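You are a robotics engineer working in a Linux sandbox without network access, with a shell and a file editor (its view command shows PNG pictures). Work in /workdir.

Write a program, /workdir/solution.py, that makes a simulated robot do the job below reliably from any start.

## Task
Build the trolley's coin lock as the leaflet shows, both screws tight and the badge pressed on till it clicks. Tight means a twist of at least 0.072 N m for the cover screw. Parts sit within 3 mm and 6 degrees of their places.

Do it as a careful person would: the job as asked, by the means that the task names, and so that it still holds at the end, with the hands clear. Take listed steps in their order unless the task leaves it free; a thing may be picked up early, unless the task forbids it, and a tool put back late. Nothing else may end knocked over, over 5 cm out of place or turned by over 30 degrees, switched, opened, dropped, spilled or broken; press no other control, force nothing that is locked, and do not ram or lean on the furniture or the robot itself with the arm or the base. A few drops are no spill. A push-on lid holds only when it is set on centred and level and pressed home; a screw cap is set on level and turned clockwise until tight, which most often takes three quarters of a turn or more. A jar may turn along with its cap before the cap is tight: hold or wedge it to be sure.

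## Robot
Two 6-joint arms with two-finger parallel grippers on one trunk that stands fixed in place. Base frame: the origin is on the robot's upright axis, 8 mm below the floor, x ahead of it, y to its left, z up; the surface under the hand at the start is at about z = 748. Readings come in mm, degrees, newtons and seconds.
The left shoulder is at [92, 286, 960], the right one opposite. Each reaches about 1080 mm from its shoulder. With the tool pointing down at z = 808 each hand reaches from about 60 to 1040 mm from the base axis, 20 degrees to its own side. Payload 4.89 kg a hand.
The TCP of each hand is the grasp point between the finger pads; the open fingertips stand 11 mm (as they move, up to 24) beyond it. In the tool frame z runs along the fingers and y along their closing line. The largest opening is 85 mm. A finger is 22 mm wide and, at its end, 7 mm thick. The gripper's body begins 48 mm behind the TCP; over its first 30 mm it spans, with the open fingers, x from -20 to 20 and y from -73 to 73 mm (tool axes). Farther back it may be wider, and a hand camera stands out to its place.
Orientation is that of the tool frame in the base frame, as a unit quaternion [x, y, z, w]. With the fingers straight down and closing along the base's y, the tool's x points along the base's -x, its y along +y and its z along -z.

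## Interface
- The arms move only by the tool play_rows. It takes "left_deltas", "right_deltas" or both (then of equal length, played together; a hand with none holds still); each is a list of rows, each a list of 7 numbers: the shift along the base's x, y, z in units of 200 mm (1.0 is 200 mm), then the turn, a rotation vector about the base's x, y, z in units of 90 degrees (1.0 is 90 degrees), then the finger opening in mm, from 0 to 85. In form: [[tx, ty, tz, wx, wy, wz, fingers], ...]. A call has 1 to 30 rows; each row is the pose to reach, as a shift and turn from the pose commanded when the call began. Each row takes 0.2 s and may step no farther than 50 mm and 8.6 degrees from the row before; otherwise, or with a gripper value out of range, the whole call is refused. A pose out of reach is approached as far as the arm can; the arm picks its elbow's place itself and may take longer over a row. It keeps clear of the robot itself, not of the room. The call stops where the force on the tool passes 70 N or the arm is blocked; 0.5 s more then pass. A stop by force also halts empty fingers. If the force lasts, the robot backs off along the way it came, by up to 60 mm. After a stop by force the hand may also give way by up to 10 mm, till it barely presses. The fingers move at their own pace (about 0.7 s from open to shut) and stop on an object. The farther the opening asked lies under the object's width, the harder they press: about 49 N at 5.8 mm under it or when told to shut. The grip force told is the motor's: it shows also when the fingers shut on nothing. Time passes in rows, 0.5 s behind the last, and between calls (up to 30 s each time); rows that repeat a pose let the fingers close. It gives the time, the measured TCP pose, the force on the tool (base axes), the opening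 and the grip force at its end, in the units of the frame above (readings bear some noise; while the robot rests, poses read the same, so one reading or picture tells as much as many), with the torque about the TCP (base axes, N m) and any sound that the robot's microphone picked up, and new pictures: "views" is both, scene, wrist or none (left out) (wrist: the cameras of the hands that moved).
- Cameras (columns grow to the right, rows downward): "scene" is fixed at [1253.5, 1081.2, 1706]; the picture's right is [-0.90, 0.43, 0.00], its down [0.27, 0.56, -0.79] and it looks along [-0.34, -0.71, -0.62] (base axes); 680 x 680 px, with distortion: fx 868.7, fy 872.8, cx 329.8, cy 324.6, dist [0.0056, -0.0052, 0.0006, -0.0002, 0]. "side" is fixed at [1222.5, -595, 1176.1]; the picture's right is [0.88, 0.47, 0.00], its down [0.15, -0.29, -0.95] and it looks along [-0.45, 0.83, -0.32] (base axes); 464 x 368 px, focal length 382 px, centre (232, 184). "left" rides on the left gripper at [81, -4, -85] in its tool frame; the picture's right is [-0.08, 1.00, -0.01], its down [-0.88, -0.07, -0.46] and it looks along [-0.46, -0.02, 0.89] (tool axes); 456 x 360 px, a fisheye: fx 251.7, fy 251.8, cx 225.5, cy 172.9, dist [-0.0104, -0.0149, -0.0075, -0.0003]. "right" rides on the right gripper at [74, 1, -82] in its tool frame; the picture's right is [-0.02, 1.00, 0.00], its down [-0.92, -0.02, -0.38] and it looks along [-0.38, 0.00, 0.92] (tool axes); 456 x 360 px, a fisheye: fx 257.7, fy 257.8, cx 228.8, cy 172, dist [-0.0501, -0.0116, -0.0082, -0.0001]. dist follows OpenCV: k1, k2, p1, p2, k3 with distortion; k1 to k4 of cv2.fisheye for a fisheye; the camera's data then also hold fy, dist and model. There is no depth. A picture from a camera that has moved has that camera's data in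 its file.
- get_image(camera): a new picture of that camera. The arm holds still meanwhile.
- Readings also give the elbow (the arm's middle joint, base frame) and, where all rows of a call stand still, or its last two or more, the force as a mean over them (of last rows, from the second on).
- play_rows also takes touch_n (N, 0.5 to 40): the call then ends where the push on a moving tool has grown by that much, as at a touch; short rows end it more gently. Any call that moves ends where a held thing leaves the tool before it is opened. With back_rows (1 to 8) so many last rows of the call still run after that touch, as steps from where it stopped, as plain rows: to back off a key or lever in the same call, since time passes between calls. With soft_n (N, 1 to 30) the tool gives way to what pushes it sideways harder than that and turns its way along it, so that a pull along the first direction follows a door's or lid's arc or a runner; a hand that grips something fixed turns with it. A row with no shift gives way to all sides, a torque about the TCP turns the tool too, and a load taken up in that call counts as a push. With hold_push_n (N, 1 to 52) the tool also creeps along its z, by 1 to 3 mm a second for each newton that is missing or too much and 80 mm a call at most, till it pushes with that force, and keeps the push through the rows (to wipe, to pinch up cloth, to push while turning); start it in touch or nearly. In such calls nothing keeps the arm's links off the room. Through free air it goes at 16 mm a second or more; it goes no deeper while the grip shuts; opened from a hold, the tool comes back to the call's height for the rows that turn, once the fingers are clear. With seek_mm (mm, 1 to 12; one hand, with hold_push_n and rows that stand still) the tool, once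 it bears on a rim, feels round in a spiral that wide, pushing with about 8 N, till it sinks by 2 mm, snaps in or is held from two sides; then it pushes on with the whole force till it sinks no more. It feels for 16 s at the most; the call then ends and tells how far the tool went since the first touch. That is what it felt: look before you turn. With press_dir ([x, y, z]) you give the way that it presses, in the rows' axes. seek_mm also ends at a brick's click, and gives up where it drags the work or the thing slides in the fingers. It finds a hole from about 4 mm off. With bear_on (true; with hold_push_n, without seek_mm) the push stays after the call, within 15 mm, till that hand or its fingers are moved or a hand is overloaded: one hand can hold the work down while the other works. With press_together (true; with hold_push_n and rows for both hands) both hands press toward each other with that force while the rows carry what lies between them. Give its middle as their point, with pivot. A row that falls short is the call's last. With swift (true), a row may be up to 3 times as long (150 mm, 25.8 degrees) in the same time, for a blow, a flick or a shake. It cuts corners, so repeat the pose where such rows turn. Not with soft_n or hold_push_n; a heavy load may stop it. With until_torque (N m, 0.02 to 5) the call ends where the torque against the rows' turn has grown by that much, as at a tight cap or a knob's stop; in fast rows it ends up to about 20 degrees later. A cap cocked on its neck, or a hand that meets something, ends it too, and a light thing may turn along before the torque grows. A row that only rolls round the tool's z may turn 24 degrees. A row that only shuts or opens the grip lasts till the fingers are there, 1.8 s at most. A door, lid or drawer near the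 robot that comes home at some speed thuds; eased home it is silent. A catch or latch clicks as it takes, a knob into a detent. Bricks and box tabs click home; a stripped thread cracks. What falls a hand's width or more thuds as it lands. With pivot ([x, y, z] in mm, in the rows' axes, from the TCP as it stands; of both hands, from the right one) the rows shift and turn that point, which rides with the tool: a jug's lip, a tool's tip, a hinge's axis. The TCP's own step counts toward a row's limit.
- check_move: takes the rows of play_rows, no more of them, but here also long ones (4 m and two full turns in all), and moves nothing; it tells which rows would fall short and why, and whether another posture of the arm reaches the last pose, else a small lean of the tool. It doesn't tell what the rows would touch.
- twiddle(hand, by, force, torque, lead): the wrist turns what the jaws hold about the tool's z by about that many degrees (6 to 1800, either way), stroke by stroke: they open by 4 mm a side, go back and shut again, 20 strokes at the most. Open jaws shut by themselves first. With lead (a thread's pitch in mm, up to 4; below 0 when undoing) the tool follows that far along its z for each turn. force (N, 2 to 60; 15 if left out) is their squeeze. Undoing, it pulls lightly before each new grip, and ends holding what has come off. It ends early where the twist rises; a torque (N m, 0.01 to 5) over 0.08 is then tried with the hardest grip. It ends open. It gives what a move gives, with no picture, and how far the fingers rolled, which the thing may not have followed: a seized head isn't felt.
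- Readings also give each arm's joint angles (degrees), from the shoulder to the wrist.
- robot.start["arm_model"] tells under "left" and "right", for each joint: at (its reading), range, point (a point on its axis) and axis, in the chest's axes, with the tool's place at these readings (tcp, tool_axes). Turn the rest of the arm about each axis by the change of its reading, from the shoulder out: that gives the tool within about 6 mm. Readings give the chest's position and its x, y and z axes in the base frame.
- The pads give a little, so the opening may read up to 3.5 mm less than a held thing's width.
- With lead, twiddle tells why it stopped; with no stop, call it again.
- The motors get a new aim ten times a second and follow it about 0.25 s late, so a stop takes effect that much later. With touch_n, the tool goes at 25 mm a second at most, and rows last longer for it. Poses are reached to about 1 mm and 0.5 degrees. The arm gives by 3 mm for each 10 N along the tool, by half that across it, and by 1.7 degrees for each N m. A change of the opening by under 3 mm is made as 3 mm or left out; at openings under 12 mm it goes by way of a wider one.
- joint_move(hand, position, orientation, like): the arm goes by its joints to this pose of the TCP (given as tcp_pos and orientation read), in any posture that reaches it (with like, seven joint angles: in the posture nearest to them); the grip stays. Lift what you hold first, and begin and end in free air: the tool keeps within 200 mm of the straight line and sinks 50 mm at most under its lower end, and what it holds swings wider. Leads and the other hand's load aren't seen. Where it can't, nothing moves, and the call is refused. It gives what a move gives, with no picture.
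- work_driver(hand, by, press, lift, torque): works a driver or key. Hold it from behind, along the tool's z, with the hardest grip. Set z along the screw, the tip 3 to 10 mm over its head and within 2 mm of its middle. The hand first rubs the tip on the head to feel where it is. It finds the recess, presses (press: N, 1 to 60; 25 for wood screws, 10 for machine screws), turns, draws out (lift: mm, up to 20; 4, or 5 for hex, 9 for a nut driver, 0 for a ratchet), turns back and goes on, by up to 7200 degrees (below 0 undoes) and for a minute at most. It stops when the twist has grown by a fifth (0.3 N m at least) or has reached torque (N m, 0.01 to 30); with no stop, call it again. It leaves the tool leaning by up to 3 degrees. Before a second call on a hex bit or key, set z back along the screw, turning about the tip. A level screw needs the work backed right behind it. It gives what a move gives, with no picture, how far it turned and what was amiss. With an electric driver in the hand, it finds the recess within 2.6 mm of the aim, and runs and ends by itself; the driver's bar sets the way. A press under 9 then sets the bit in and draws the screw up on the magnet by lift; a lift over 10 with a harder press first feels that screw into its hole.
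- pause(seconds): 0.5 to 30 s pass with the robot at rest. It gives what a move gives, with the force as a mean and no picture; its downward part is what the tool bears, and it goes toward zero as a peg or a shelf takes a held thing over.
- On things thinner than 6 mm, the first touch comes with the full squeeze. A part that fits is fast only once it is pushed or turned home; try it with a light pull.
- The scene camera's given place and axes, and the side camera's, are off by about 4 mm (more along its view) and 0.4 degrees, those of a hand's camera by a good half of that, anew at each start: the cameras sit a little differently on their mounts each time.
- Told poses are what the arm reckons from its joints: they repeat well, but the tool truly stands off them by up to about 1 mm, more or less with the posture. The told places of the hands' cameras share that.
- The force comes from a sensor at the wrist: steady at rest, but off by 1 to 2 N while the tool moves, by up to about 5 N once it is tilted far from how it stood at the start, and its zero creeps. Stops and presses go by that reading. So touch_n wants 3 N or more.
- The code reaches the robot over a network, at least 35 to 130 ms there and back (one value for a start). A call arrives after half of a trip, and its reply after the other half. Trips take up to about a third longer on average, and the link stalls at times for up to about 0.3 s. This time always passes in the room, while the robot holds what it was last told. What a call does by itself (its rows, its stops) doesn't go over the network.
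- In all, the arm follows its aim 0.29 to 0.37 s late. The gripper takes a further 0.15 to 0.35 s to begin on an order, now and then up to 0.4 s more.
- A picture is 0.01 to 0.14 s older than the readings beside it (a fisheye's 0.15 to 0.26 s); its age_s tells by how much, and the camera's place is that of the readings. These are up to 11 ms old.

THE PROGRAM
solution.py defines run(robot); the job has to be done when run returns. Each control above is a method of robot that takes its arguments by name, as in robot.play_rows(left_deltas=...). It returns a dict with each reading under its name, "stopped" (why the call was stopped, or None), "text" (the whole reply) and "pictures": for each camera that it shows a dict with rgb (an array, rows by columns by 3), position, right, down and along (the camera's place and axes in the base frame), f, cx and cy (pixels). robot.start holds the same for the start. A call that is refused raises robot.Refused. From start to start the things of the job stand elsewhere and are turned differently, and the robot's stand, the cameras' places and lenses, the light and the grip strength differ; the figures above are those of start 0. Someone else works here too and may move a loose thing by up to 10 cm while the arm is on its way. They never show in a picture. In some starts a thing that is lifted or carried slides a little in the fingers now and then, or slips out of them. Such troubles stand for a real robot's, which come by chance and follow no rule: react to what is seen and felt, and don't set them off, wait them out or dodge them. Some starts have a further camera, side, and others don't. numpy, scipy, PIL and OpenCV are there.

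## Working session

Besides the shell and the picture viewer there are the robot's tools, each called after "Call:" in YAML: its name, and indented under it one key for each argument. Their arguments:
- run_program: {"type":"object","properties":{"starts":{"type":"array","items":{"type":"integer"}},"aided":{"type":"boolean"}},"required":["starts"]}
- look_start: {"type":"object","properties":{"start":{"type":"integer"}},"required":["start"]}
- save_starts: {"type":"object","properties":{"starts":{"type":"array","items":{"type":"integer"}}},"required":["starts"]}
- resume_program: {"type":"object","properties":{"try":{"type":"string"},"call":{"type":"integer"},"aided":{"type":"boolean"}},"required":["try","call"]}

Start 0 reads:
time_s: 0.0
left_tcp_pos: [520.7, 393.1, 1044.2]
left_orientation: [0.0, 1.0, 0.0, 0.0]
left_force: [0.0, 0.0, 0.0]
left_wrist_torque: [0.0, 0.0, 0.0]
left_grip_width: 85.1
left_finger_force: 0.1
left_joint angles: [-13.5, -5.1, 0.0, 109.5, 104.4, 90.0, -13.5]
left_elbow: [25.0, 404.0, 1383.0]
right_tcp_pos: [553.0, -97.1, 1119.2]
right_orientation: [0.0, 1.0, 0.001, 0.0]
right_force: [0.0, 0.0, 0.0]
right_wrist_torque: [0.0, 0.0, 0.0]
right_grip_width: 85.1
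right_finger_force: 0.0
right_joint angles: [20.1, 11.1, 0.0, 81.1, 92.3, 89.9, 20.0]
right_elbow: [135.1, -385.1, 1376.9]
chest position: [0.0, 0.1, 959.9]
chest axes: [[1.0, 0.0001, 0.0], [-0.0001, 1.0, 0.0], [0.0, 0.0, 1.0]]
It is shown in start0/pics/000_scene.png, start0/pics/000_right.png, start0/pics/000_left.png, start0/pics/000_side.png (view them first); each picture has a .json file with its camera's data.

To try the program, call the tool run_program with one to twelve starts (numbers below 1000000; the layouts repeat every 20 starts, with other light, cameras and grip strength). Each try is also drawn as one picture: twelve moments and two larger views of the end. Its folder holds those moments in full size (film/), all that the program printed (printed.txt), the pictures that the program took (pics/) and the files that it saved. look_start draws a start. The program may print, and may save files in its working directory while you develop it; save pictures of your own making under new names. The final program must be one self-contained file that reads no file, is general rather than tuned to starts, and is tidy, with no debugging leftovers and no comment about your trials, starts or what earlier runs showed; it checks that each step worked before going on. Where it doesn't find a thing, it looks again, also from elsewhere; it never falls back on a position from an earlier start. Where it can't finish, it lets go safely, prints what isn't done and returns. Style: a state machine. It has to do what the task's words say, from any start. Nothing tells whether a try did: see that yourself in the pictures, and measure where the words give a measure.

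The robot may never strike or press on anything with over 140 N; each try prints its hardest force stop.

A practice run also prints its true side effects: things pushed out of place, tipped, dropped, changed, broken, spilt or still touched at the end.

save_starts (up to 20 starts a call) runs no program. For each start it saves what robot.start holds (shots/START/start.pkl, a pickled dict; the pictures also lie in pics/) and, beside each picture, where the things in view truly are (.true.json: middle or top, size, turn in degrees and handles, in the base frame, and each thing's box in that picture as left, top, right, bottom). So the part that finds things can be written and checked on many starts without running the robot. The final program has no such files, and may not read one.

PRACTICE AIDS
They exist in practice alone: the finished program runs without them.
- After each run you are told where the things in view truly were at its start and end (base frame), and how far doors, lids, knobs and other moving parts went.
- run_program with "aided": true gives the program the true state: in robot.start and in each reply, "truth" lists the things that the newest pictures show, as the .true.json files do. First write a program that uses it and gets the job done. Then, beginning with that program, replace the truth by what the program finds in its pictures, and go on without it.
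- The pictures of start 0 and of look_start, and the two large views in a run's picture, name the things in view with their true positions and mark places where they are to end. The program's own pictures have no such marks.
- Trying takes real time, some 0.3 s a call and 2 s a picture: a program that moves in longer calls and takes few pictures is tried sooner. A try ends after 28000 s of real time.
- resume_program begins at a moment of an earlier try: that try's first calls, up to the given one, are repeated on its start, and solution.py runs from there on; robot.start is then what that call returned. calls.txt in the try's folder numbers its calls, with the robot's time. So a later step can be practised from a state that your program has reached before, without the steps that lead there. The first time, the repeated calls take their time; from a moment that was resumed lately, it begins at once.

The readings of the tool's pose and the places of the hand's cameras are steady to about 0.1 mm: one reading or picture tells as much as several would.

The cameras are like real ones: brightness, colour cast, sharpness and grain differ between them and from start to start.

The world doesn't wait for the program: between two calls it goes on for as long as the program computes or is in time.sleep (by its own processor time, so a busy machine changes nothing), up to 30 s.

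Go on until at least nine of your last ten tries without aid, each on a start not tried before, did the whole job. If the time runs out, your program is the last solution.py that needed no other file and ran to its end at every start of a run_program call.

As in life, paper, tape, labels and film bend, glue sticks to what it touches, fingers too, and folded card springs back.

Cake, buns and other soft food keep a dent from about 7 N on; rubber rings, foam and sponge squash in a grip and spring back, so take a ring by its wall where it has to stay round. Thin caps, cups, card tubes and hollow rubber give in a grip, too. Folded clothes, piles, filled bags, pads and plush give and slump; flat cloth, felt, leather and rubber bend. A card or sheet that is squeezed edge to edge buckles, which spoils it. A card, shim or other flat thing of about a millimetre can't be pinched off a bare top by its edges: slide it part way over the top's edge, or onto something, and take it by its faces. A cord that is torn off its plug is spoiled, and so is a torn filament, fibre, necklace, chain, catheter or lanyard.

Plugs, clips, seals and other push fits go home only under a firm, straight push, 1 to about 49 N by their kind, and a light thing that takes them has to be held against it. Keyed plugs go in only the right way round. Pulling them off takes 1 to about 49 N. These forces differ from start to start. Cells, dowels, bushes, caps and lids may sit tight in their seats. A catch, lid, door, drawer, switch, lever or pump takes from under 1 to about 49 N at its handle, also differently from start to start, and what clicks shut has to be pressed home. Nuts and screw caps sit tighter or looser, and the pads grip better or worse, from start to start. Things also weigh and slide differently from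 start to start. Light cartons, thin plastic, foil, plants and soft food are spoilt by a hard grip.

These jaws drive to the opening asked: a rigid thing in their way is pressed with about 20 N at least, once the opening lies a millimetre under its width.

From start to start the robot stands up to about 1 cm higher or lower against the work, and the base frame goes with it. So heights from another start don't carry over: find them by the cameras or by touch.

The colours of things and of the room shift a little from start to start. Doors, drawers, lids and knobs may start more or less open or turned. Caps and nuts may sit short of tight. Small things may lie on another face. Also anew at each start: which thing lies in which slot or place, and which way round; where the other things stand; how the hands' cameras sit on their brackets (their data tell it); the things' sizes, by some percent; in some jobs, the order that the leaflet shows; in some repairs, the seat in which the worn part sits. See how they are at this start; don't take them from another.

```bash
cd /workdir && ls -laR . | head -50 && cat start0/pics/*.json
```

```text
.:
total 16
drwxr-xr-x  4 agent agent 4096 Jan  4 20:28 .
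drwxr-xr-x 22 root  root  4096 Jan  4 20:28 ..
drwxr-xr-x  2 agent agent 4096 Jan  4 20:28 pics
drwxr-xr-x  3 agent agent 4096 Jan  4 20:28 start0

./pics:
total 8
drwxr-xr-x 2 agent agent 4096 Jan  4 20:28 .
drwxr-xr-x 4 agent agent 4096 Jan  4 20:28 ..

./start0:
total 12
drwxr-xr-x 3 agent agent 4096 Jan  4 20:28 .
drwxr-xr-x 4 agent agent 4096 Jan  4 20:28 ..
drwxr-xr-x 2 agent agent 4096 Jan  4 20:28 pics

./start0/pics:
total 1380
drwxr-xr-x 2 agent agent   4096 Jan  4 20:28 .
drwxr-xr-x 3 agent agent   4096 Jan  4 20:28 ..
-rw-r--r-- 1 agent agent    275 Jan  1  1970 000_left.json
-rw-r--r-- 1 agent agent 219218 Jan  1  1970 000_left.png
-rw-r--r-- 1 agent agent    275 Jan  1  1970 000_right.json
-rw-r--r-- 1 agent agent 228463 Jan  1  1970 000_right.png
-rw-r--r-- 1 agent agent    274 Jan  1  1970 000_scene.json
-rw-r--r-- 1 agent agent 644949 Jan  1  1970 000_scene.png
-rw-r--r-- 1 agent agent    197 Jan  1  1970 000_side.json
-rw-r--r-- 1 agent agent 290033 Jan  1  1970 000_side.png
{"position": [439.0, 389.2, 1129.5], "right": [0.0758, 0.9971, 0.0128], "down": [0.8854, -0.0732, 0.459], "along": [0.4585, -0.0235, -0.8884], "f": 251.7, "cx": 225.5, "cy": 172.9, "fy": 251.8, "dist": [-0.0104, -0.0149, -0.0075, -0.0003], "model": "fisheye", "age_s": 0.214}{"position": [478.0, -95.3, 1201.9], "right": [0.0154, 0.9998, 0.0066], "down": [0.9243, -0.0167, 0.3813], "along": [0.3814, 0.0003, -0.9244], "f": 257.7, "cx": 228.8, "cy": 172.0, "fy": 257.8, "dist": [-0.0501, -0.0116, -0.0082, -0.0001], "model": "fisheye", "age_s": 0.238}{"position": [1253.5, 1081.2, 1706.0], "right": [-0.9005, 0.4348, 0.0], "down": [0.2683, 0.5556, -0.787], "along": [-0.3422, -0.7087, -0.617], "f": 868.7, "cx": 329.8, "cy": 324.6, "fy": 872.8, "dist": [0.0056, -0.0052, 0.0006, -0.0002, 0], "model":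 "radial", "age_s": 0.03}{"position": [1222.5, -595.0, 1176.1], "right": [0.8815, 0.4722, 0.0], "down": [0.1528, -0.2852, -0.9462], "along": [-0.4468, 0.8341, -0.3235], "f": 382.0, "cx": 232.0, "cy": 184.0, "age_s": 0.028}
```

View /workdir/start0/pics/000_scene.png

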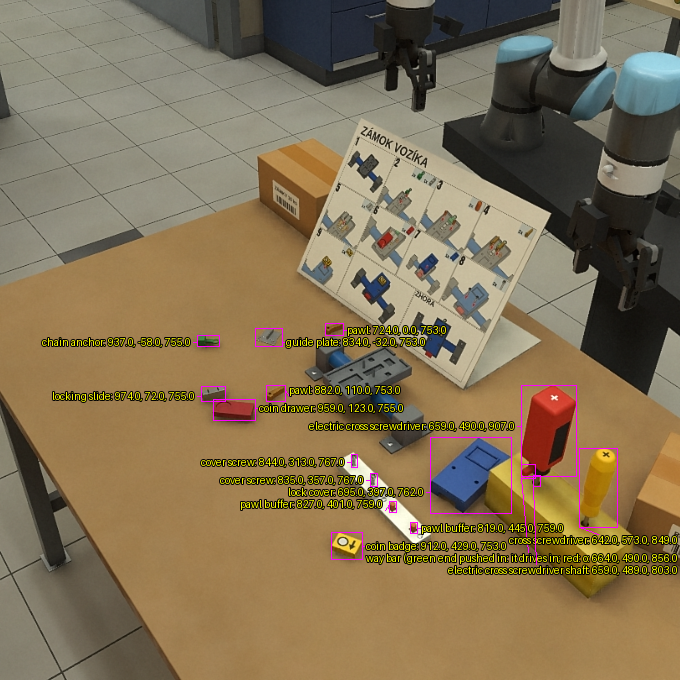

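View /workdir/start0/pics/000_right.png

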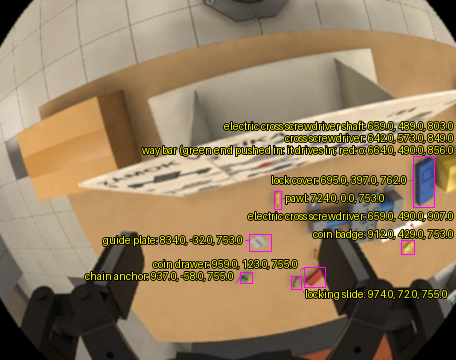

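View /workdir/start0/pics/000_left.png

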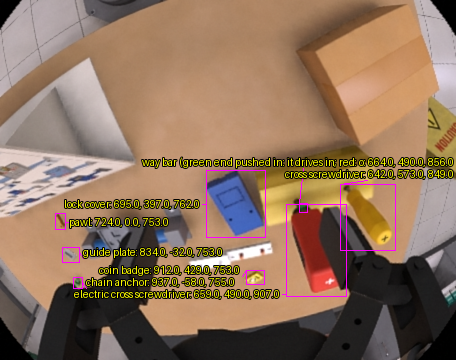

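View /workdir/start0/pics/000_side.png

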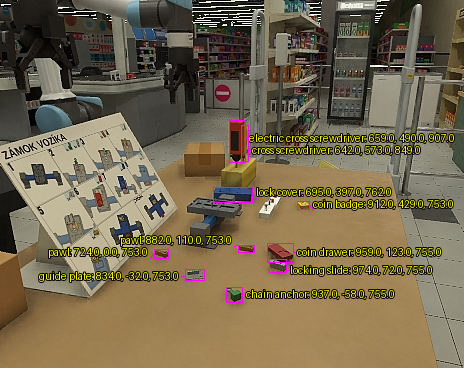

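Call:
save_starts:
  starts: [0,1,2,3,4,5,6,7,8,9,10,11,12,13,14,15,16,17,18,19]

```text
shots/0: start.pkl, pics/000_scene.true.json, pics/000_right.true.json, pics/000_left.true.json, pics/000_side.true.json
shots/1: start.pkl, pics/000_scene.true.json, pics/000_right.true.json, pics/000_left.true.json, pics/000_side.true.json
shots/2: start.pkl, pics/000_scene.true.json, pics/000_right.true.json, pics/000_left.true.json, pics/000_side.true.json
shots/3: start.pkl, pics/000_scene.true.json, pics/000_right.true.json, pics/000_left.true.json, pics/000_side.true.json
shots/4: start.pkl, pics/000_scene.true.json, pics/000_right.true.json, pics/000_left.true.json, pics/000_side.true.json
shots/5: start.pkl, pics/000_scene.true.json, pics/000_right.true.json, pics/000_left.true.json, pics/000_side.true.json
shots/6: start.pkl, pics/000_scene.true.json, pics/000_right.true.json, pics/000_left.true.json, pics/000_side.true.json
shots/7: start.pkl, pics/000_scene.true.json, pics/000_right.true.json, pics/000_left.true.json, pics/000_side.true.json
shots/8: start.pkl, pics/000_scene.true.json, pics/000_right.true.json, pics/000_left.true.json, pics/000_side.true.json
shots/9: start.pkl, pics/000_scene.true.json, pics/000_right.true.json, pics/000_left.true.json, pics/000_side.true.json
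shots/10: start.pkl, pics/000_scene.true.json, pics/000_right.true.json, pics/000_left.true.json, pics/000_side.true.json
shots/11: start.pkl, pics/000_scene.true.json, pics/000_right.true.json, pics/000_left.true.json, pics/000_side.true.json
shots/12: start.pkl, pics/000_scene.true.json, pics/000_right.true.json, pics/000_left.true.json, pics/000_side.true.json
shots/13: start.pkl, pics/000_scene.true.json, pics/000_right.true.json, pics/000_left.true.json, pics/000_side.true.json
shots/14: start.pkl, pics/000_scene.true.json, pics/000_right.true.json, pics/000_left.true.json, pics/000_side.true.json
shots/15: start.pkl, pics/000_scene.true.json, pics/000_right.true.json, pics/000_left.true.json, pics/000_side.true.json
shots/16: start.pkl, pics/000_scene.true.json, pics/000_right.true.json, pics/000_left.true.json, pics/000_side.true.json
shots/17: start.pkl, pics/000_scene.true.json, pics/000_right.true.json, pics/000_left.true.json, pics/000_side.true.json
shots/18: start.pkl, pics/000_scene.true.json, pics/000_right.true.json, pics/000_left.true.json, pics/000_side.true.json
shots/19: start.pkl, pics/000_scene.true.json, pics/000_right.true.json, pics/000_left.true.json, pics/000_side.true.json
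```

```bash
cd /workdir && ls -R shots | head -40; nproc; free -g; python3 -V; python3 -c "import cv2, scipy, numpy; print(cv2.__version__, scipy.__version__, numpy.__version__)"; pip list 2>/dev/null
```

```text
shots:
0
1
10
11
12
13
14
15
16
17
18
19
2
3
4
5
6
7
8
9

shots/0:
pics
start.pkl

shots/0/pics:
000_left.json
000_left.png
000_left.true.json
000_right.json
000_right.png
000_right.true.json
000_scene.json
000_scene.png
000_scene.true.json
000_side.json
000_side.png
000_side.true.json

2
               total        used        free      shared  buff/cache   available
Mem:               3           0           3           0           0           3
Swap:              0           0           0
Python 3.13.15
4.12.0 1.16.1 2.3.5
```

```bash
cd /workdir && cat shots/0/pics/000_scene.true.json; echo; python3 -c "
import pickle
d=pickle.load(open('shots/0/start.pkl','rb'))
for k,v in d.items():
    if k=='pictures':
        for c,p in v.items(): print(c,{a:(b if a!='rgb' else b.shape) for a,b in p.items()})
    else: print(k,repr(v))
"; python3 -c "
import pkgutil
print([m.name for m in pkgutil.iter_modules() if 'site-packages' in str(m.module_finder)])"; which gcc g++ cc
```

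```text
{"time_s": 0.0, "things": [{"name": "coin drawer", "centre": [959.0, 123.0, 755.0], "size": [28.0, 61.0, 15.0], "yaw": 57.0, "tilt": 0, "foot_top_z": [748.0, 763.0], "box": [213, 399, 255, 420]}, {"name": "locking slide", "centre": [974.0, 72.0, 755.0], "size": [10.0, 36.0, 15.0], "yaw": 84.0, "tilt": 0, "foot_top_z": [748.0, 763.0], "box": [201, 386, 225, 401]}, {"name": "chain anchor", "centre": [937.0, -58.0, 755.0], "size": [16.0, 36.0, 15.0], "yaw": 61.0, "tilt": 0, "foot_top_z": [748.0, 763.0], "box": [197, 335, 219, 346]}, {"name": "pawl buffer", "centre": [827.0, 401.0, 759.0], "size": [8.0, 8.0, 16.0], "yaw": 100.0, "tilt": 0, "foot_top_z": [751.0, 767.0], "box": [389, 501, 396, 512]}, {"name": "pawl", "centre": [882.0, 110.0, 753.0], "size": [12.0, 36.0, 10.0], "yaw": 105.0, "tilt": 0, "foot_top_z": [748.0, 758.0], "box": [266, 385, 285, 401]}, {"name": "pawl buffer", "centre": [819.0, 445.0, 759.0], "size": [8.0, 8.0, 16.0], "yaw": 100.0, "tilt": 0, "foot_top_z": [751.0, 767.0], "box": [410, 522, 417, 533]}, {"name": "pawl", "centre": [724.0, 0.0, 753.0], "size": [12.0, 36.0, 10.0], "yaw": 93.0, "tilt": 0, "foot_top_z": [748.0, 758.0], "box": [325, 323, 343, 335]}, {"name": "guide plate", "centre": [834.0, -32.0, 753.0], "size": [36.0, 36.0, 10.0], "yaw": 130.0, "tilt": 0, "foot_top_z": [748.0, 758.0], "box": [255, 328, 282, 346]}, {"name": "lock cover", "centre": [695.0, 397.0, 762.0], "size": [58.0, 116.0, 28.0], "yaw": 112.0, "tilt": 0, "foot_top_z": [748.0, 775.0], "box": [430, 437, 511, 513]}, {"name": "cover screw", "centre": [844.0, 313.0, 767.0], "size": [9.0, 9.0, 33.0], "yaw": 100.0, "tilt": 0, "foot_top_z": [751.0, 784.0], "box": [351, 454, 357, 467]}, {"name": "cover screw", "centre": [835.0, 357.0, 767.0], "size": [9.0, 9.0, 33.0], "yaw":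 100.0, "tilt": 0, "foot_top_z": [751.0, 784.0], "box": [370, 473, 377, 486]}, {"name": "coin badge", "centre": [912.0, 429.0, 753.0], "size": [34.0, 24.0, 11.0], "yaw": 130.0, "tilt": 0, "foot_top_z": [748.0, 759.0], "box": [331, 532, 362, 559]}, {"name": "electric cross screwdriver", "centre": [659.0, 490.0, 907.0], "size": [42.0, 42.0, 134.0], "yaw": 100.0, "tilt": 0, "foot_top_z": [840.0, 974.0], "box": [521, 385, 576, 476]}, {"name": "way bar (green end pushed in: it drives in; red: o", "centre": [664.0, 490.0, 856.0], "moves": "slides", "axis": [0.98, 0.18, -0.01], "now": 5.0, "shut_open": [-5.0, 5.0], "box": [521, 464, 535, 478]}, {"name": "cross screwdriver", "centre": [642.0, 573.0, 849.0], "size": [32.0, 28.0, 190.0], "yaw": 100.0, "tilt": 1, "foot_top_z": [754.0, 944.0], "box": [579, 448, 617, 527]}, {"name": "electric cross screwdriver shaft", "centre": [659.0, 489.0, 803.0], "moves": "turns", "axis": [0.01, 0.0, 1.0], "pivot": [658.0, 489.0, 754.0], "now": 0.0, "shut_open": [0.0, 360.0], "box": [533, 475, 540, 486]}]}
stopped None
text 'time_s: 0.0\nleft_tcp_pos: [520.7, 393.1, 1044.2]\nleft_orientation: [0.0, 1.0, 0.0, 0.0]\nleft_force: [0.0, 0.0, 0.0]\nleft_wrist_torque: [0.0, 0.0, 0.0]\nleft_grip_width: 85.1\nleft_finger_force: 0.1\nleft_joint angles: [-13.5, -5.1, 0.0, 109.5, 104.4, 90.0, -13.5]\nleft_elbow: [25.0, 404.0, 1383.0]\nright_tcp_pos: [553.0, -97.1, 1119.2]\nright_orientation: [0.0, 1.0, 0.001, 0.0]\nright_force: [0.0, 0.0, 0.0]\nright_wrist_torque: [0.0, 0.0, 0.0]\nright_grip_width: 85.1\nright_finger_force: 0.0\nright_joint angles: [20.1, 11.1, 0.0, 81.1, 92.3, 89.9, 20.0]\nright_elbow: [135.1, -385.1, 1376.9]\nchest position: [0.0, 0.1, 959.9]\nchest axes: [[1.0, 0.0001, 0.0], [-0.0001, 1.0, 0.0], [0.0, 0.0, 1.0]]'
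time_s 0.0
left_tcp_pos [520.7, 393.1, 1044.2]
left_orientation [0.0, 1.0, 0.0, 0.0]
left_force [0.0, 0.0, 0.0]
left_wrist_torque [0.0, 0.0, 0.0]
left_grip_width 85.1
left_finger_force 0.1
left_joint angles [-13.5, -5.1, 0.0, 109.5, 104.4, 90.0, -13.5]
left_elbow [25.0, 404.0, 1383.0]
right_tcp_pos [553.0, -97.1, 1119.2]
right_orientation [0.0, 1.0, 0.001, 0.0]
right_force [0.0, 0.0, 0.0]
right_wrist_torque [0.0, 0.0, 0.0]
right_grip_width 85.1
right_finger_force 0.0
right_joint angles [20.1, 11.1, 0.0, 81.1, 92.3, 89.9, 20.0]
right_elbow [135.1, -385.1, 1376.9]
chest position [0.0, 0.1, 959.9]
chest axes [[1.0, 0.0001, 0.0], [-0.0001, 1.0, 0.0], [0.0, 0.0, 1.0]]
scene {'position': array([1253.5, 1081.2, 1706. ]), 'right': array([-0.9005,  0.4348,  0.    ]), 'down': array([ 0.2683,  0.5556, -0.787 ]), 'along': array([-0.3422, -0.7087, -0.617 ]), 'f': 868.7, 'cx': 329.8, 'cy': 324.6, 'fy': 872.8, 'dist': array([ 0.0056, -0.0052,  0.0006, -0.0002,  0.    ]), 'model': 'radial', 'age_s': 0.03, 'rgb': (680, 680, 3)}
right {'position': array([ 478. ,  -95.3, 1201.9]), 'right': array([0.0154, 0.9998, 0.0066]), 'down': array([ 0.9243, -0.0167,  0.3813]), 'along': array([ 3.814e-01,  3.000e-04, -9.244e-01]), 'f': 257.7, 'cx': 228.8, 'cy': 172.0, 'fy': 257.8, 'dist': array([-0.0501, -0.0116, -0.0082, -0.0001]), 'model': 'fisheye', 'age_s': 0.238, 'rgb': (360, 456, 3)}
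left {'position': array([ 439. ,  389.2, 1129.5]), 'right': array([0.0758, 0.9971, 0.0128]), 'down': array([ 0.8854, -0.0732,  0.459 ]), 'along': array([ 0.4585, -0.0235, -0.8884]), 'f': 251.7, 'cx': 225.5, 'cy': 172.9, 'fy': 251.8, 'dist': array([-0.0104, -0.0149, -0.0075, -0.0003]), 'model': 'fisheye', 'age_s': 0.214, 'rgb': (360, 456, 3)}
side {'position': array([1222.5, -595. , 1176.1]), 'right': array([0.8815, 0.4722, 0.    ]), 'down': array([ 0.1528, -0.2852, -0.9462]), 'along': array([-0.4468,  0.8341, -0.3235]), 'f': 382.0, 'cx': 232.0, 'cy': 184.0, 'age_s': 0.028, 'rgb': (368, 464, 3)}
arm_model {'left': {'at': [-13.5, -5.13, 0.0, 109.5, 104.38, 90.03, -13.48], 'range': [[-170.0, 170.0], [-95.0, 112.0], [0.0, 0.0], [2.0, 164.0], [-66.0, 273.0], [-170.0, 170.0], [-175.0, 175.0]], 'point': [[60.0, 420.0, 0.0], [92.2, 285.8, 0.0], [92.2, 285.8, 0.0], [24.7, 404.3, 423.3], [394.0, 492.9, 326.0], [423.6, 369.5, 326.0], [520.8, 392.8, 226.0]], 'axis': [[0.0, 0.0, -1.0], [-0.2334, 0.9724, 0.0], [0.0, 0.0, 0.0], [-0.2334, 0.9724, 0.0], [0.2334, -0.9724, 0.0], [0.9724, 0.2334, 0.0002], [0.0, -0.0005, 1.0]], 'slides': [False, False, False, False, False, False, False], 'tcp': [520.8, 392.9, 84.0], 'tool_axes': [[-1.0, -0.0004, 0.0], [-0.0004, 1.0, 0.0005], [0.0, 0.0005, -1.0]]}, 'right': {'at': [20.05, 11.15, 0.0, 81.15, 92.27, 89.94, 20.01], 'range': [[-170.0, 170.0], [-95.0, 112.0], [0.0, 0.0], [2.0, 164.0], [-66.0, 273.0], [-170.0, 170.0], [-175.0, 175.0]], 'point': [[60.0, -420.0, 0.0], [12.7, -290.4, 0.0], [12.7, -290.4, 0.0], [134.8, -385.3, 417.0], [502.7, -250.9, 401.3], [459.2, -131.6, 401.3], [553.0, -97.3, 301.3]], 'axis': [[0.0, 0.0, 1.0], [-0.3429, 0.9394, 0.0], [0.0, 0.0, 0.0], [-0.3429, 0.9394, 0.0], [0.3429, -0.9394, 0.0], [-0.9394, -0.3429, 0.0004], [-0.0008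, 0.0009, -1.0]], 'slides': [False, False, False, False, False, False, False], 'tcp': [552.9, -97.1, 159.2], 'tool_axes': [[-1.0, -0.0007, 0.0008], [-0.0007, 1.0, 0.0009], [-0.0008, 0.0009, -1.0]]}}
['OpenGL', 'PIL', 'absl', 'etils', 'fsspec', 'glfw', 'importlib_resources', 'mujoco', 'numpy', 'scipy', 'typing_extensions', 'zipp']which: no gcc in (/usr/local/sbin:/usr/local/bin:/usr/sbin:/usr/bin:/sbin:/bin)
which: no g++ in (/usr/local/sbin:/usr/local/bin:/usr/sbin:/usr/bin:/sbin:/bin)
which: no cc in (/usr/local/sbin:/usr/local/bin:/usr/sbin:/usr/bin:/sbin:/bin)
```

```bash
cd /workdir && mkdir -p tmp && python3 -c "
from PIL import Image
for k in range(5):
    W=Image.new('RGB',(1360,1360))
    for i in range(4):
        W.paste(Image.open(f'shots/{k*4+i}/pics/000_scene.png'),((i%2)*680,(i//2)*680))
    W.save(f'tmp/scenes{k}.png')
im=Image.open('shots/0/pics/000_scene.png').crop((280,100,560,400)).resize((1120,1200),Image.LANCZOS); im.save('tmp/leaf0.png')
"
```

```text
(no output)
```

View /workdir/tmp/leaf0.png

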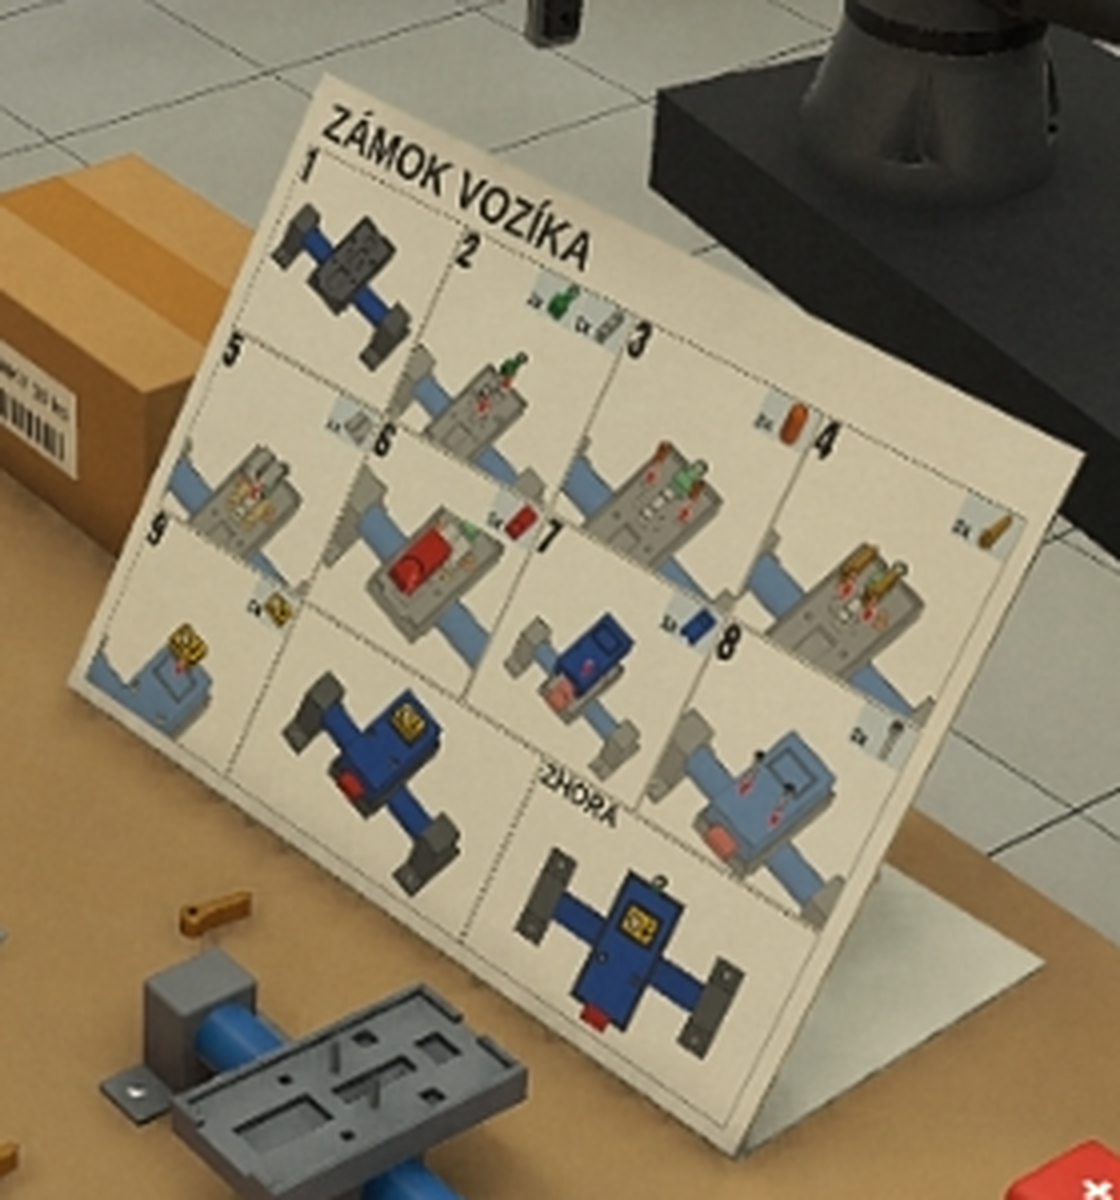

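View /workdir/tmp/scenes0.png

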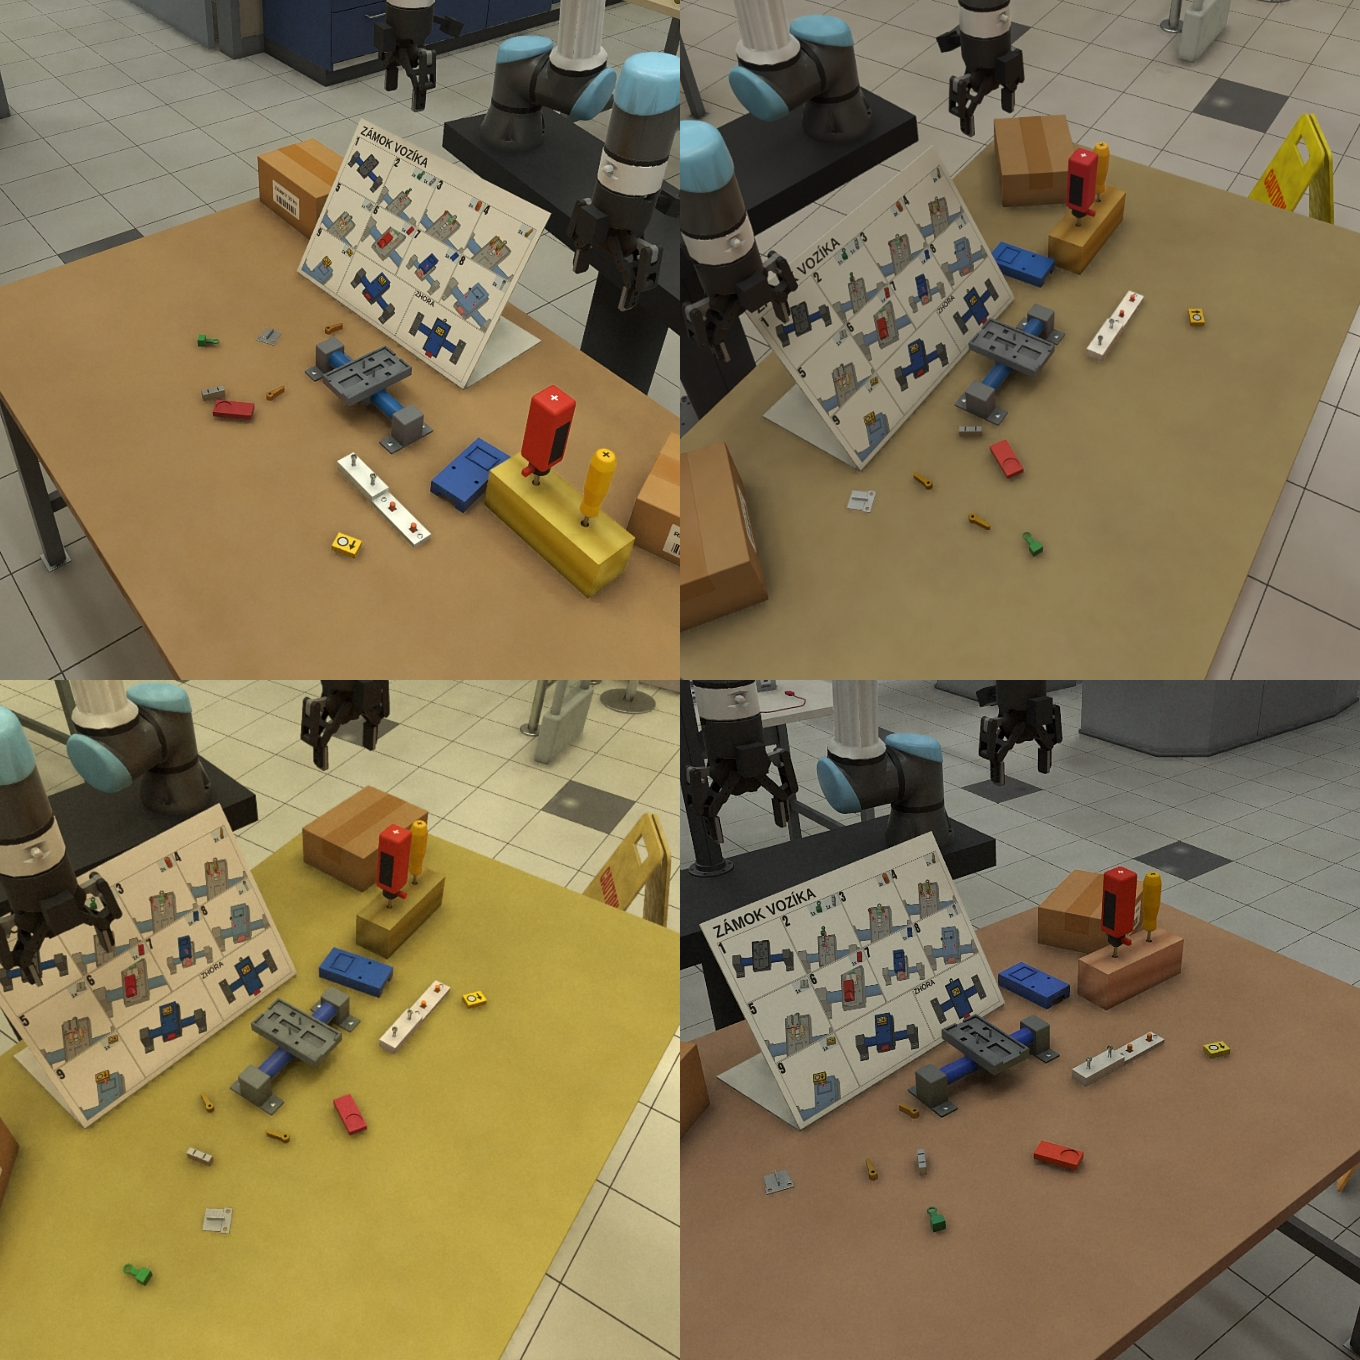

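```bash
cd /workdir && cat > tmp/summ.py <<'E'
import json,glob,pickle,numpy as np
allt={}
for s in range(20):
    th={}
    for f in glob.glob(f'shots/{s}/pics/*.true.json'):
        for t in json.load(open(f))['things']:
            th[(t['name'],tuple(t['centre']))]=t
    for (n,c),t in th.items(): allt.setdefault(n,[]).append((s,t))
    d=pickle.load(open(f'shots/{s}/start.pkl','rb'))
    print(s,d['left_tcp_pos'],d['right_tcp_pos'],list(d['pictures']),d['pictures']['scene']['position'],d['pictures']['scene']['rgb'].shape,d['pictures']['left']['rgb'].shape,d['pictures']['left']['f'],d['pictures']['right']['f'],d['pictures']['left'].get('model'))
for n,l in allt.items():
    print(n,len(l))
    c=np.array([t['centre'] for s,t in l]); print('  c',c.min(0),c.max(0))
    if 'size' in l[0][1]:
        z=np.array([t['size'] for s,t in l]); print('  size',z.min(0),z.max(0)); print('  yaw',[int(t['yaw']) for s,t in l]); print('  tilt',set(t['tilt'] for s,t in l))
    else: print('  now',[t['now'] for s,t in l])
E
python3 tmp/summ.py
```

```text
0 [520.7, 393.1, 1044.2] [553.0, -97.1, 1119.2] ['scene', 'right', 'left', 'side'] [1253.5 1081.2 1706. ] (680, 680, 3) (360, 456, 3) 251.7 257.7 fisheye
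1 [582.5, 348.4, 1068.7] [636.2, -161.6, 1007.2] ['scene', 'right', 'left', 'side'] [1393.4 -485.3 1803.5] (680, 680, 3) (360, 456, 3) 249.5 267.5 fisheye
2 [568.0, 459.0, 1091.6] [625.9, -31.4, 1010.8] ['scene', 'right', 'left', 'side'] [1301.4 -177.2 1598.7] (680, 680, 3) (360, 456, 3) 270.5 249.9 fisheye
3 [606.0, 258.0, 1123.7] [535.5, -166.1, 1118.6] ['scene', 'right', 'left', 'side'] [1704.8 -656.5 1590.7] (680, 680, 3) (360, 456, 3) 257.5 249.8 fisheye
4 [520.1, 209.7, 1072.5] [660.3, -310.0, 1063.4] ['scene', 'right', 'left', 'side'] [ 1304.2 -1049.6  2141.8] (680, 680, 3) (360, 456, 3) 269.6 251.0 fisheye
5 [626.2, 494.4, 1120.8] [556.0, -72.7, 1048.7] ['scene', 'right', 'left', 'side'] [1372.1 -324.  1486.6] (680, 680, 3) (360, 456, 3) 254.4 261.0 fisheye
6 [546.7, 318.9, 1033.6] [643.9, -269.7, 1020.1] ['scene', 'right', 'left', 'side'] [1358.4 -452.5 1461.8] (680, 680, 3) (360, 456, 3) 262.2 244.8 fisheye
7 [545.2, 131.1, 1100.4] [647.1, -272.9, 1004.2] ['scene', 'right', 'left', 'side'] [1162.7 -524.5 1573.8] (680, 680, 3) (360, 456, 3) 269.6 260.9 fisheye
8 [589.2, 463.8, 1054.7] [556.6, -66.5, 1048.3] ['scene', 'right', 'left', 'side'] [1000.9  778.3 1554. ] (680, 680, 3) (360, 456, 3) 258.2 247.1 fisheye
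9 [594.9, 257.3, 1070.0] [650.8, -203.9, 1056.7] ['scene', 'right', 'left', 'side'] [1230.7 -396.2 1604.8] (680, 680, 3) (360, 456, 3) 246.2 254.0 fisheye
10 [534.1, 168.5, 1112.6] [516.9, -297.3, 1072.8] ['scene', 'right', 'left', 'side'] [1062.9 -625.2 1570.1] (680, 680, 3) (360, 456, 3) 247.4 264.7 fisheye
11 [604.5, 499.3, 1030.1] [557.0, -62.6, 1104.0] ['scene', 'right', 'left', 'side'] [1432.4 1410.1 1850.6] (680, 680, 3) (360, 456, 3) 243.4 258.2 fisheye
12 [654.4, 270.0, 1049.0] [607.3, -224.1, 1100.9] ['scene', 'right', 'left', 'side'] [1350.7 -199.2 1698.5] (680, 680, 3) (360, 456, 3) 245.0 260.7 fisheye
13 [670.4, 250.5, 1019.6] [639.8, -369.4, 1071.9] ['scene', 'right', 'left', 'side'] [1022.6 -655.6 1557.6] (680, 680, 3) (360, 456, 3) 259.7 254.2 fisheye
14 [663.5, 355.0, 1057.0] [616.3, -197.9, 1117.3] ['scene', 'right', 'left', 'side'] [1299.5  741.5 1895.4] (680, 680, 3) (360, 456, 3) 259.5 253.2 fisheye
15 [558.7, 207.7, 1051.3] [543.6, -297.2, 1087.6] ['scene', 'right', 'left', 'side'] [1242.4 -819.1 1854.1] (680, 680, 3) (360, 456, 3) 278.0 254.9 fisheye
16 [677.1, 253.9, 1016.7] [556.3, -317.7, 1065.6] ['scene', 'right', 'left', 'side'] [1435.5  346.4 1459.1] (680, 680, 3) (360, 456, 3) 261.3 250.4 fisheye
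17 [657.9, 255.8, 1044.5] [679.4, -397.5, 1064.5] ['scene', 'right', 'left', 'side'] [1490.6  652.2 1750.6] (680, 680, 3) (360, 456, 3) 245.4 261.6 fisheye
18 [603.1, 321.0, 1001.3] [666.1, -239.8, 1005.0] ['scene', 'right', 'left', 'side'] [1076.7  842.5 1384.2] (680, 680, 3) (360, 456, 3) 268.2 244.4 fisheye
19 [518.0, 214.7, 1064.4] [564.0, -291.3, 1038.1] ['scene', 'right', 'left', 'side'] [1145.7  341.4 1680.1] (680, 680, 3) (360, 456, 3) 255.0 267.2 fisheye
coin drawer 20
  c [ 726. -286.  738.] [1018.  202.  756.]
  size [28. 61. 15.] [28. 61. 15.]
  yaw [57, 69, 73, 117, 69, 51, 100, 89, 113, 78, 61, 106, 94, 71, 92, 66, 98, 106, 110, 114]
  tilt {0}
locking slide 20
  c [ 662. -401.  738.] [988. 556. 756.]
  size [10. 36. 15.] [10. 36. 15.]
  yaw [84, -47, -63, 60, 88, -112, 95, 92, 170, -54, 51, -103, 124, 64, -119, 68, 84, 63, 78, -69]
  tilt {0}
chain anchor 20
  c [ 778. -398.  738.] [1014.  471.  756.]
  size [16. 36. 15.] [16. 36. 15.]
  yaw [61, 74, 115, 72, 113, -156, 101, 67, 129, 83, 71, 145, -179, 66, 132, 180, 67, -137, 85, 109]
  tilt {0}
pawl buffer 40
  c [788. 109. 741.] [927. 481. 760.]
  size [ 8.  8. 16.] [ 8.  8. 16.]
  yaw [100, 100, 102, 102, 104, 104, 91, 91, 84, 84, 99, 99, 93, 93, 85, 85, 85, 104, 90, 90, 83, 83, 97, 97, 95, 95, 88, 88, 98, 98, 82, 82, 82, 82, 84, 84, 94, 94, 90, 90]
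  tilt {0}
pawl 40
  c [ 705. -349.  736.] [989. 506. 754.]
  size [12. 36. 10.] [12. 36. 10.]
  yaw [105, 93, -80, 94, 122, 81, 105, 72, 71, 114, 56, -71, 114, 89, 98, 109, 103, 73, -62, 83, 89, 91, 59, 3, 77, -68, 105, 72, -119, 76, 39, 84, 45, 116, 72, 80, -143, 104, -37, 113]
  tilt {0}
guide plate 20
  c [ 681. -380.  735.] [976. 346. 754.]
  size [36. 36. 10.] [36. 36. 10.]
  yaw [130, 124, 137, 74, 130, 79, 115, 75, 83, 117, 91, 106, 72, 88, 101, 80, 51, 107, 75, 82]
  tilt {0}
lock cover 20
  c [618. 135. 744.] [795. 401. 762.]
  size [ 58. 116.  28.] [ 58. 116.  28.]
  yaw [112, 104, 114, 96, 51, 102, 114, 77, 105, 82, 93, 105, 74, 65, 75, 68, 62, 121, 103, 98]
  tilt {0}
cover screw 40
  c [810.  20. 750.] [923. 393. 768.]
  size [ 9.  9. 33.] [ 9.  9. 33.]
  yaw [100, 100, 102, 102, 104, 104, 91, 91, 84, 84, 99, 99, 93, 93, 85, 85, 104, 104, 90, 90, 83, 83, 97, 97, 95, 95, 88, 88, 98, 98, 82, 82, 82, 82, 84, 84, 94, 94, 90, 90]
  tilt {0}
coin badge 20
  c [ 718. -423.  736.] [1022.  515.  754.]
  size [34. 24. 11.] [34. 24. 11.]
  yaw [130, 131, 69, 70, 85, -174, 74, 95, 28, -157, 8, 162, -161, 142, 90, -43, 72, -56, -3, -14]
  tilt {0}
electric cross screwdriver 20
  c [626. 245. 889.] [789. 516. 908.]
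  size [ 42.  42. 134.] [ 42.  42. 134.]
  yaw [100, 102, 104, 91, 84, 99, 93, 85, 104, 90, 83, 97, 95, 88, 98, 82, 82, 84, 94, 90]
  tilt {0}
way bar (green end pushed in: it drives in; red: o 20
  c [631. 245. 839.] [793. 517. 857.]
  now [5.0, 5.0, 5.0, 5.0, 5.0, 5.0, 5.0, 5.0, 5.0, 5.0, 5.0, 5.0, 5.0, 5.0, 5.0, 5.0, 5.0, 5.0, 5.0, 5.0]
cross screwdriver 17
  c [604. 330. 831.] [799. 598. 850.]
  size [ 32.  28. 190.] [ 32.  28. 190.]
  yaw [100, 104, 91, 84, 99, 93, 85, 104, 90, 97, 95, 88, 98, 82, 82, 84, 94]
  tilt {1}
electric cross screwdriver shaft 10
  c [642. 255. 787.] [788. 499. 804.]
  now [0.0, 0.0, 0.0, 0.0, 0.0, 0.0, 0.0, 0.0, 0.0, 0.0]
stock carton 3
  c [ 488. -536.  789.] [ 681. -355.  794.]
  size [196. 148. 109.] [205. 159. 110.]
  yaw [154, 72, 93]
  tilt {0}
leaflet 10
  c [ 521. -170.  862.] [604. 112. 890.]
  size [402. 184. 254.] [454. 208. 287.]
  yaw [100, 97, 100, 85, 105, 106, 85, 86, 80, 87]
  tilt {0}
```

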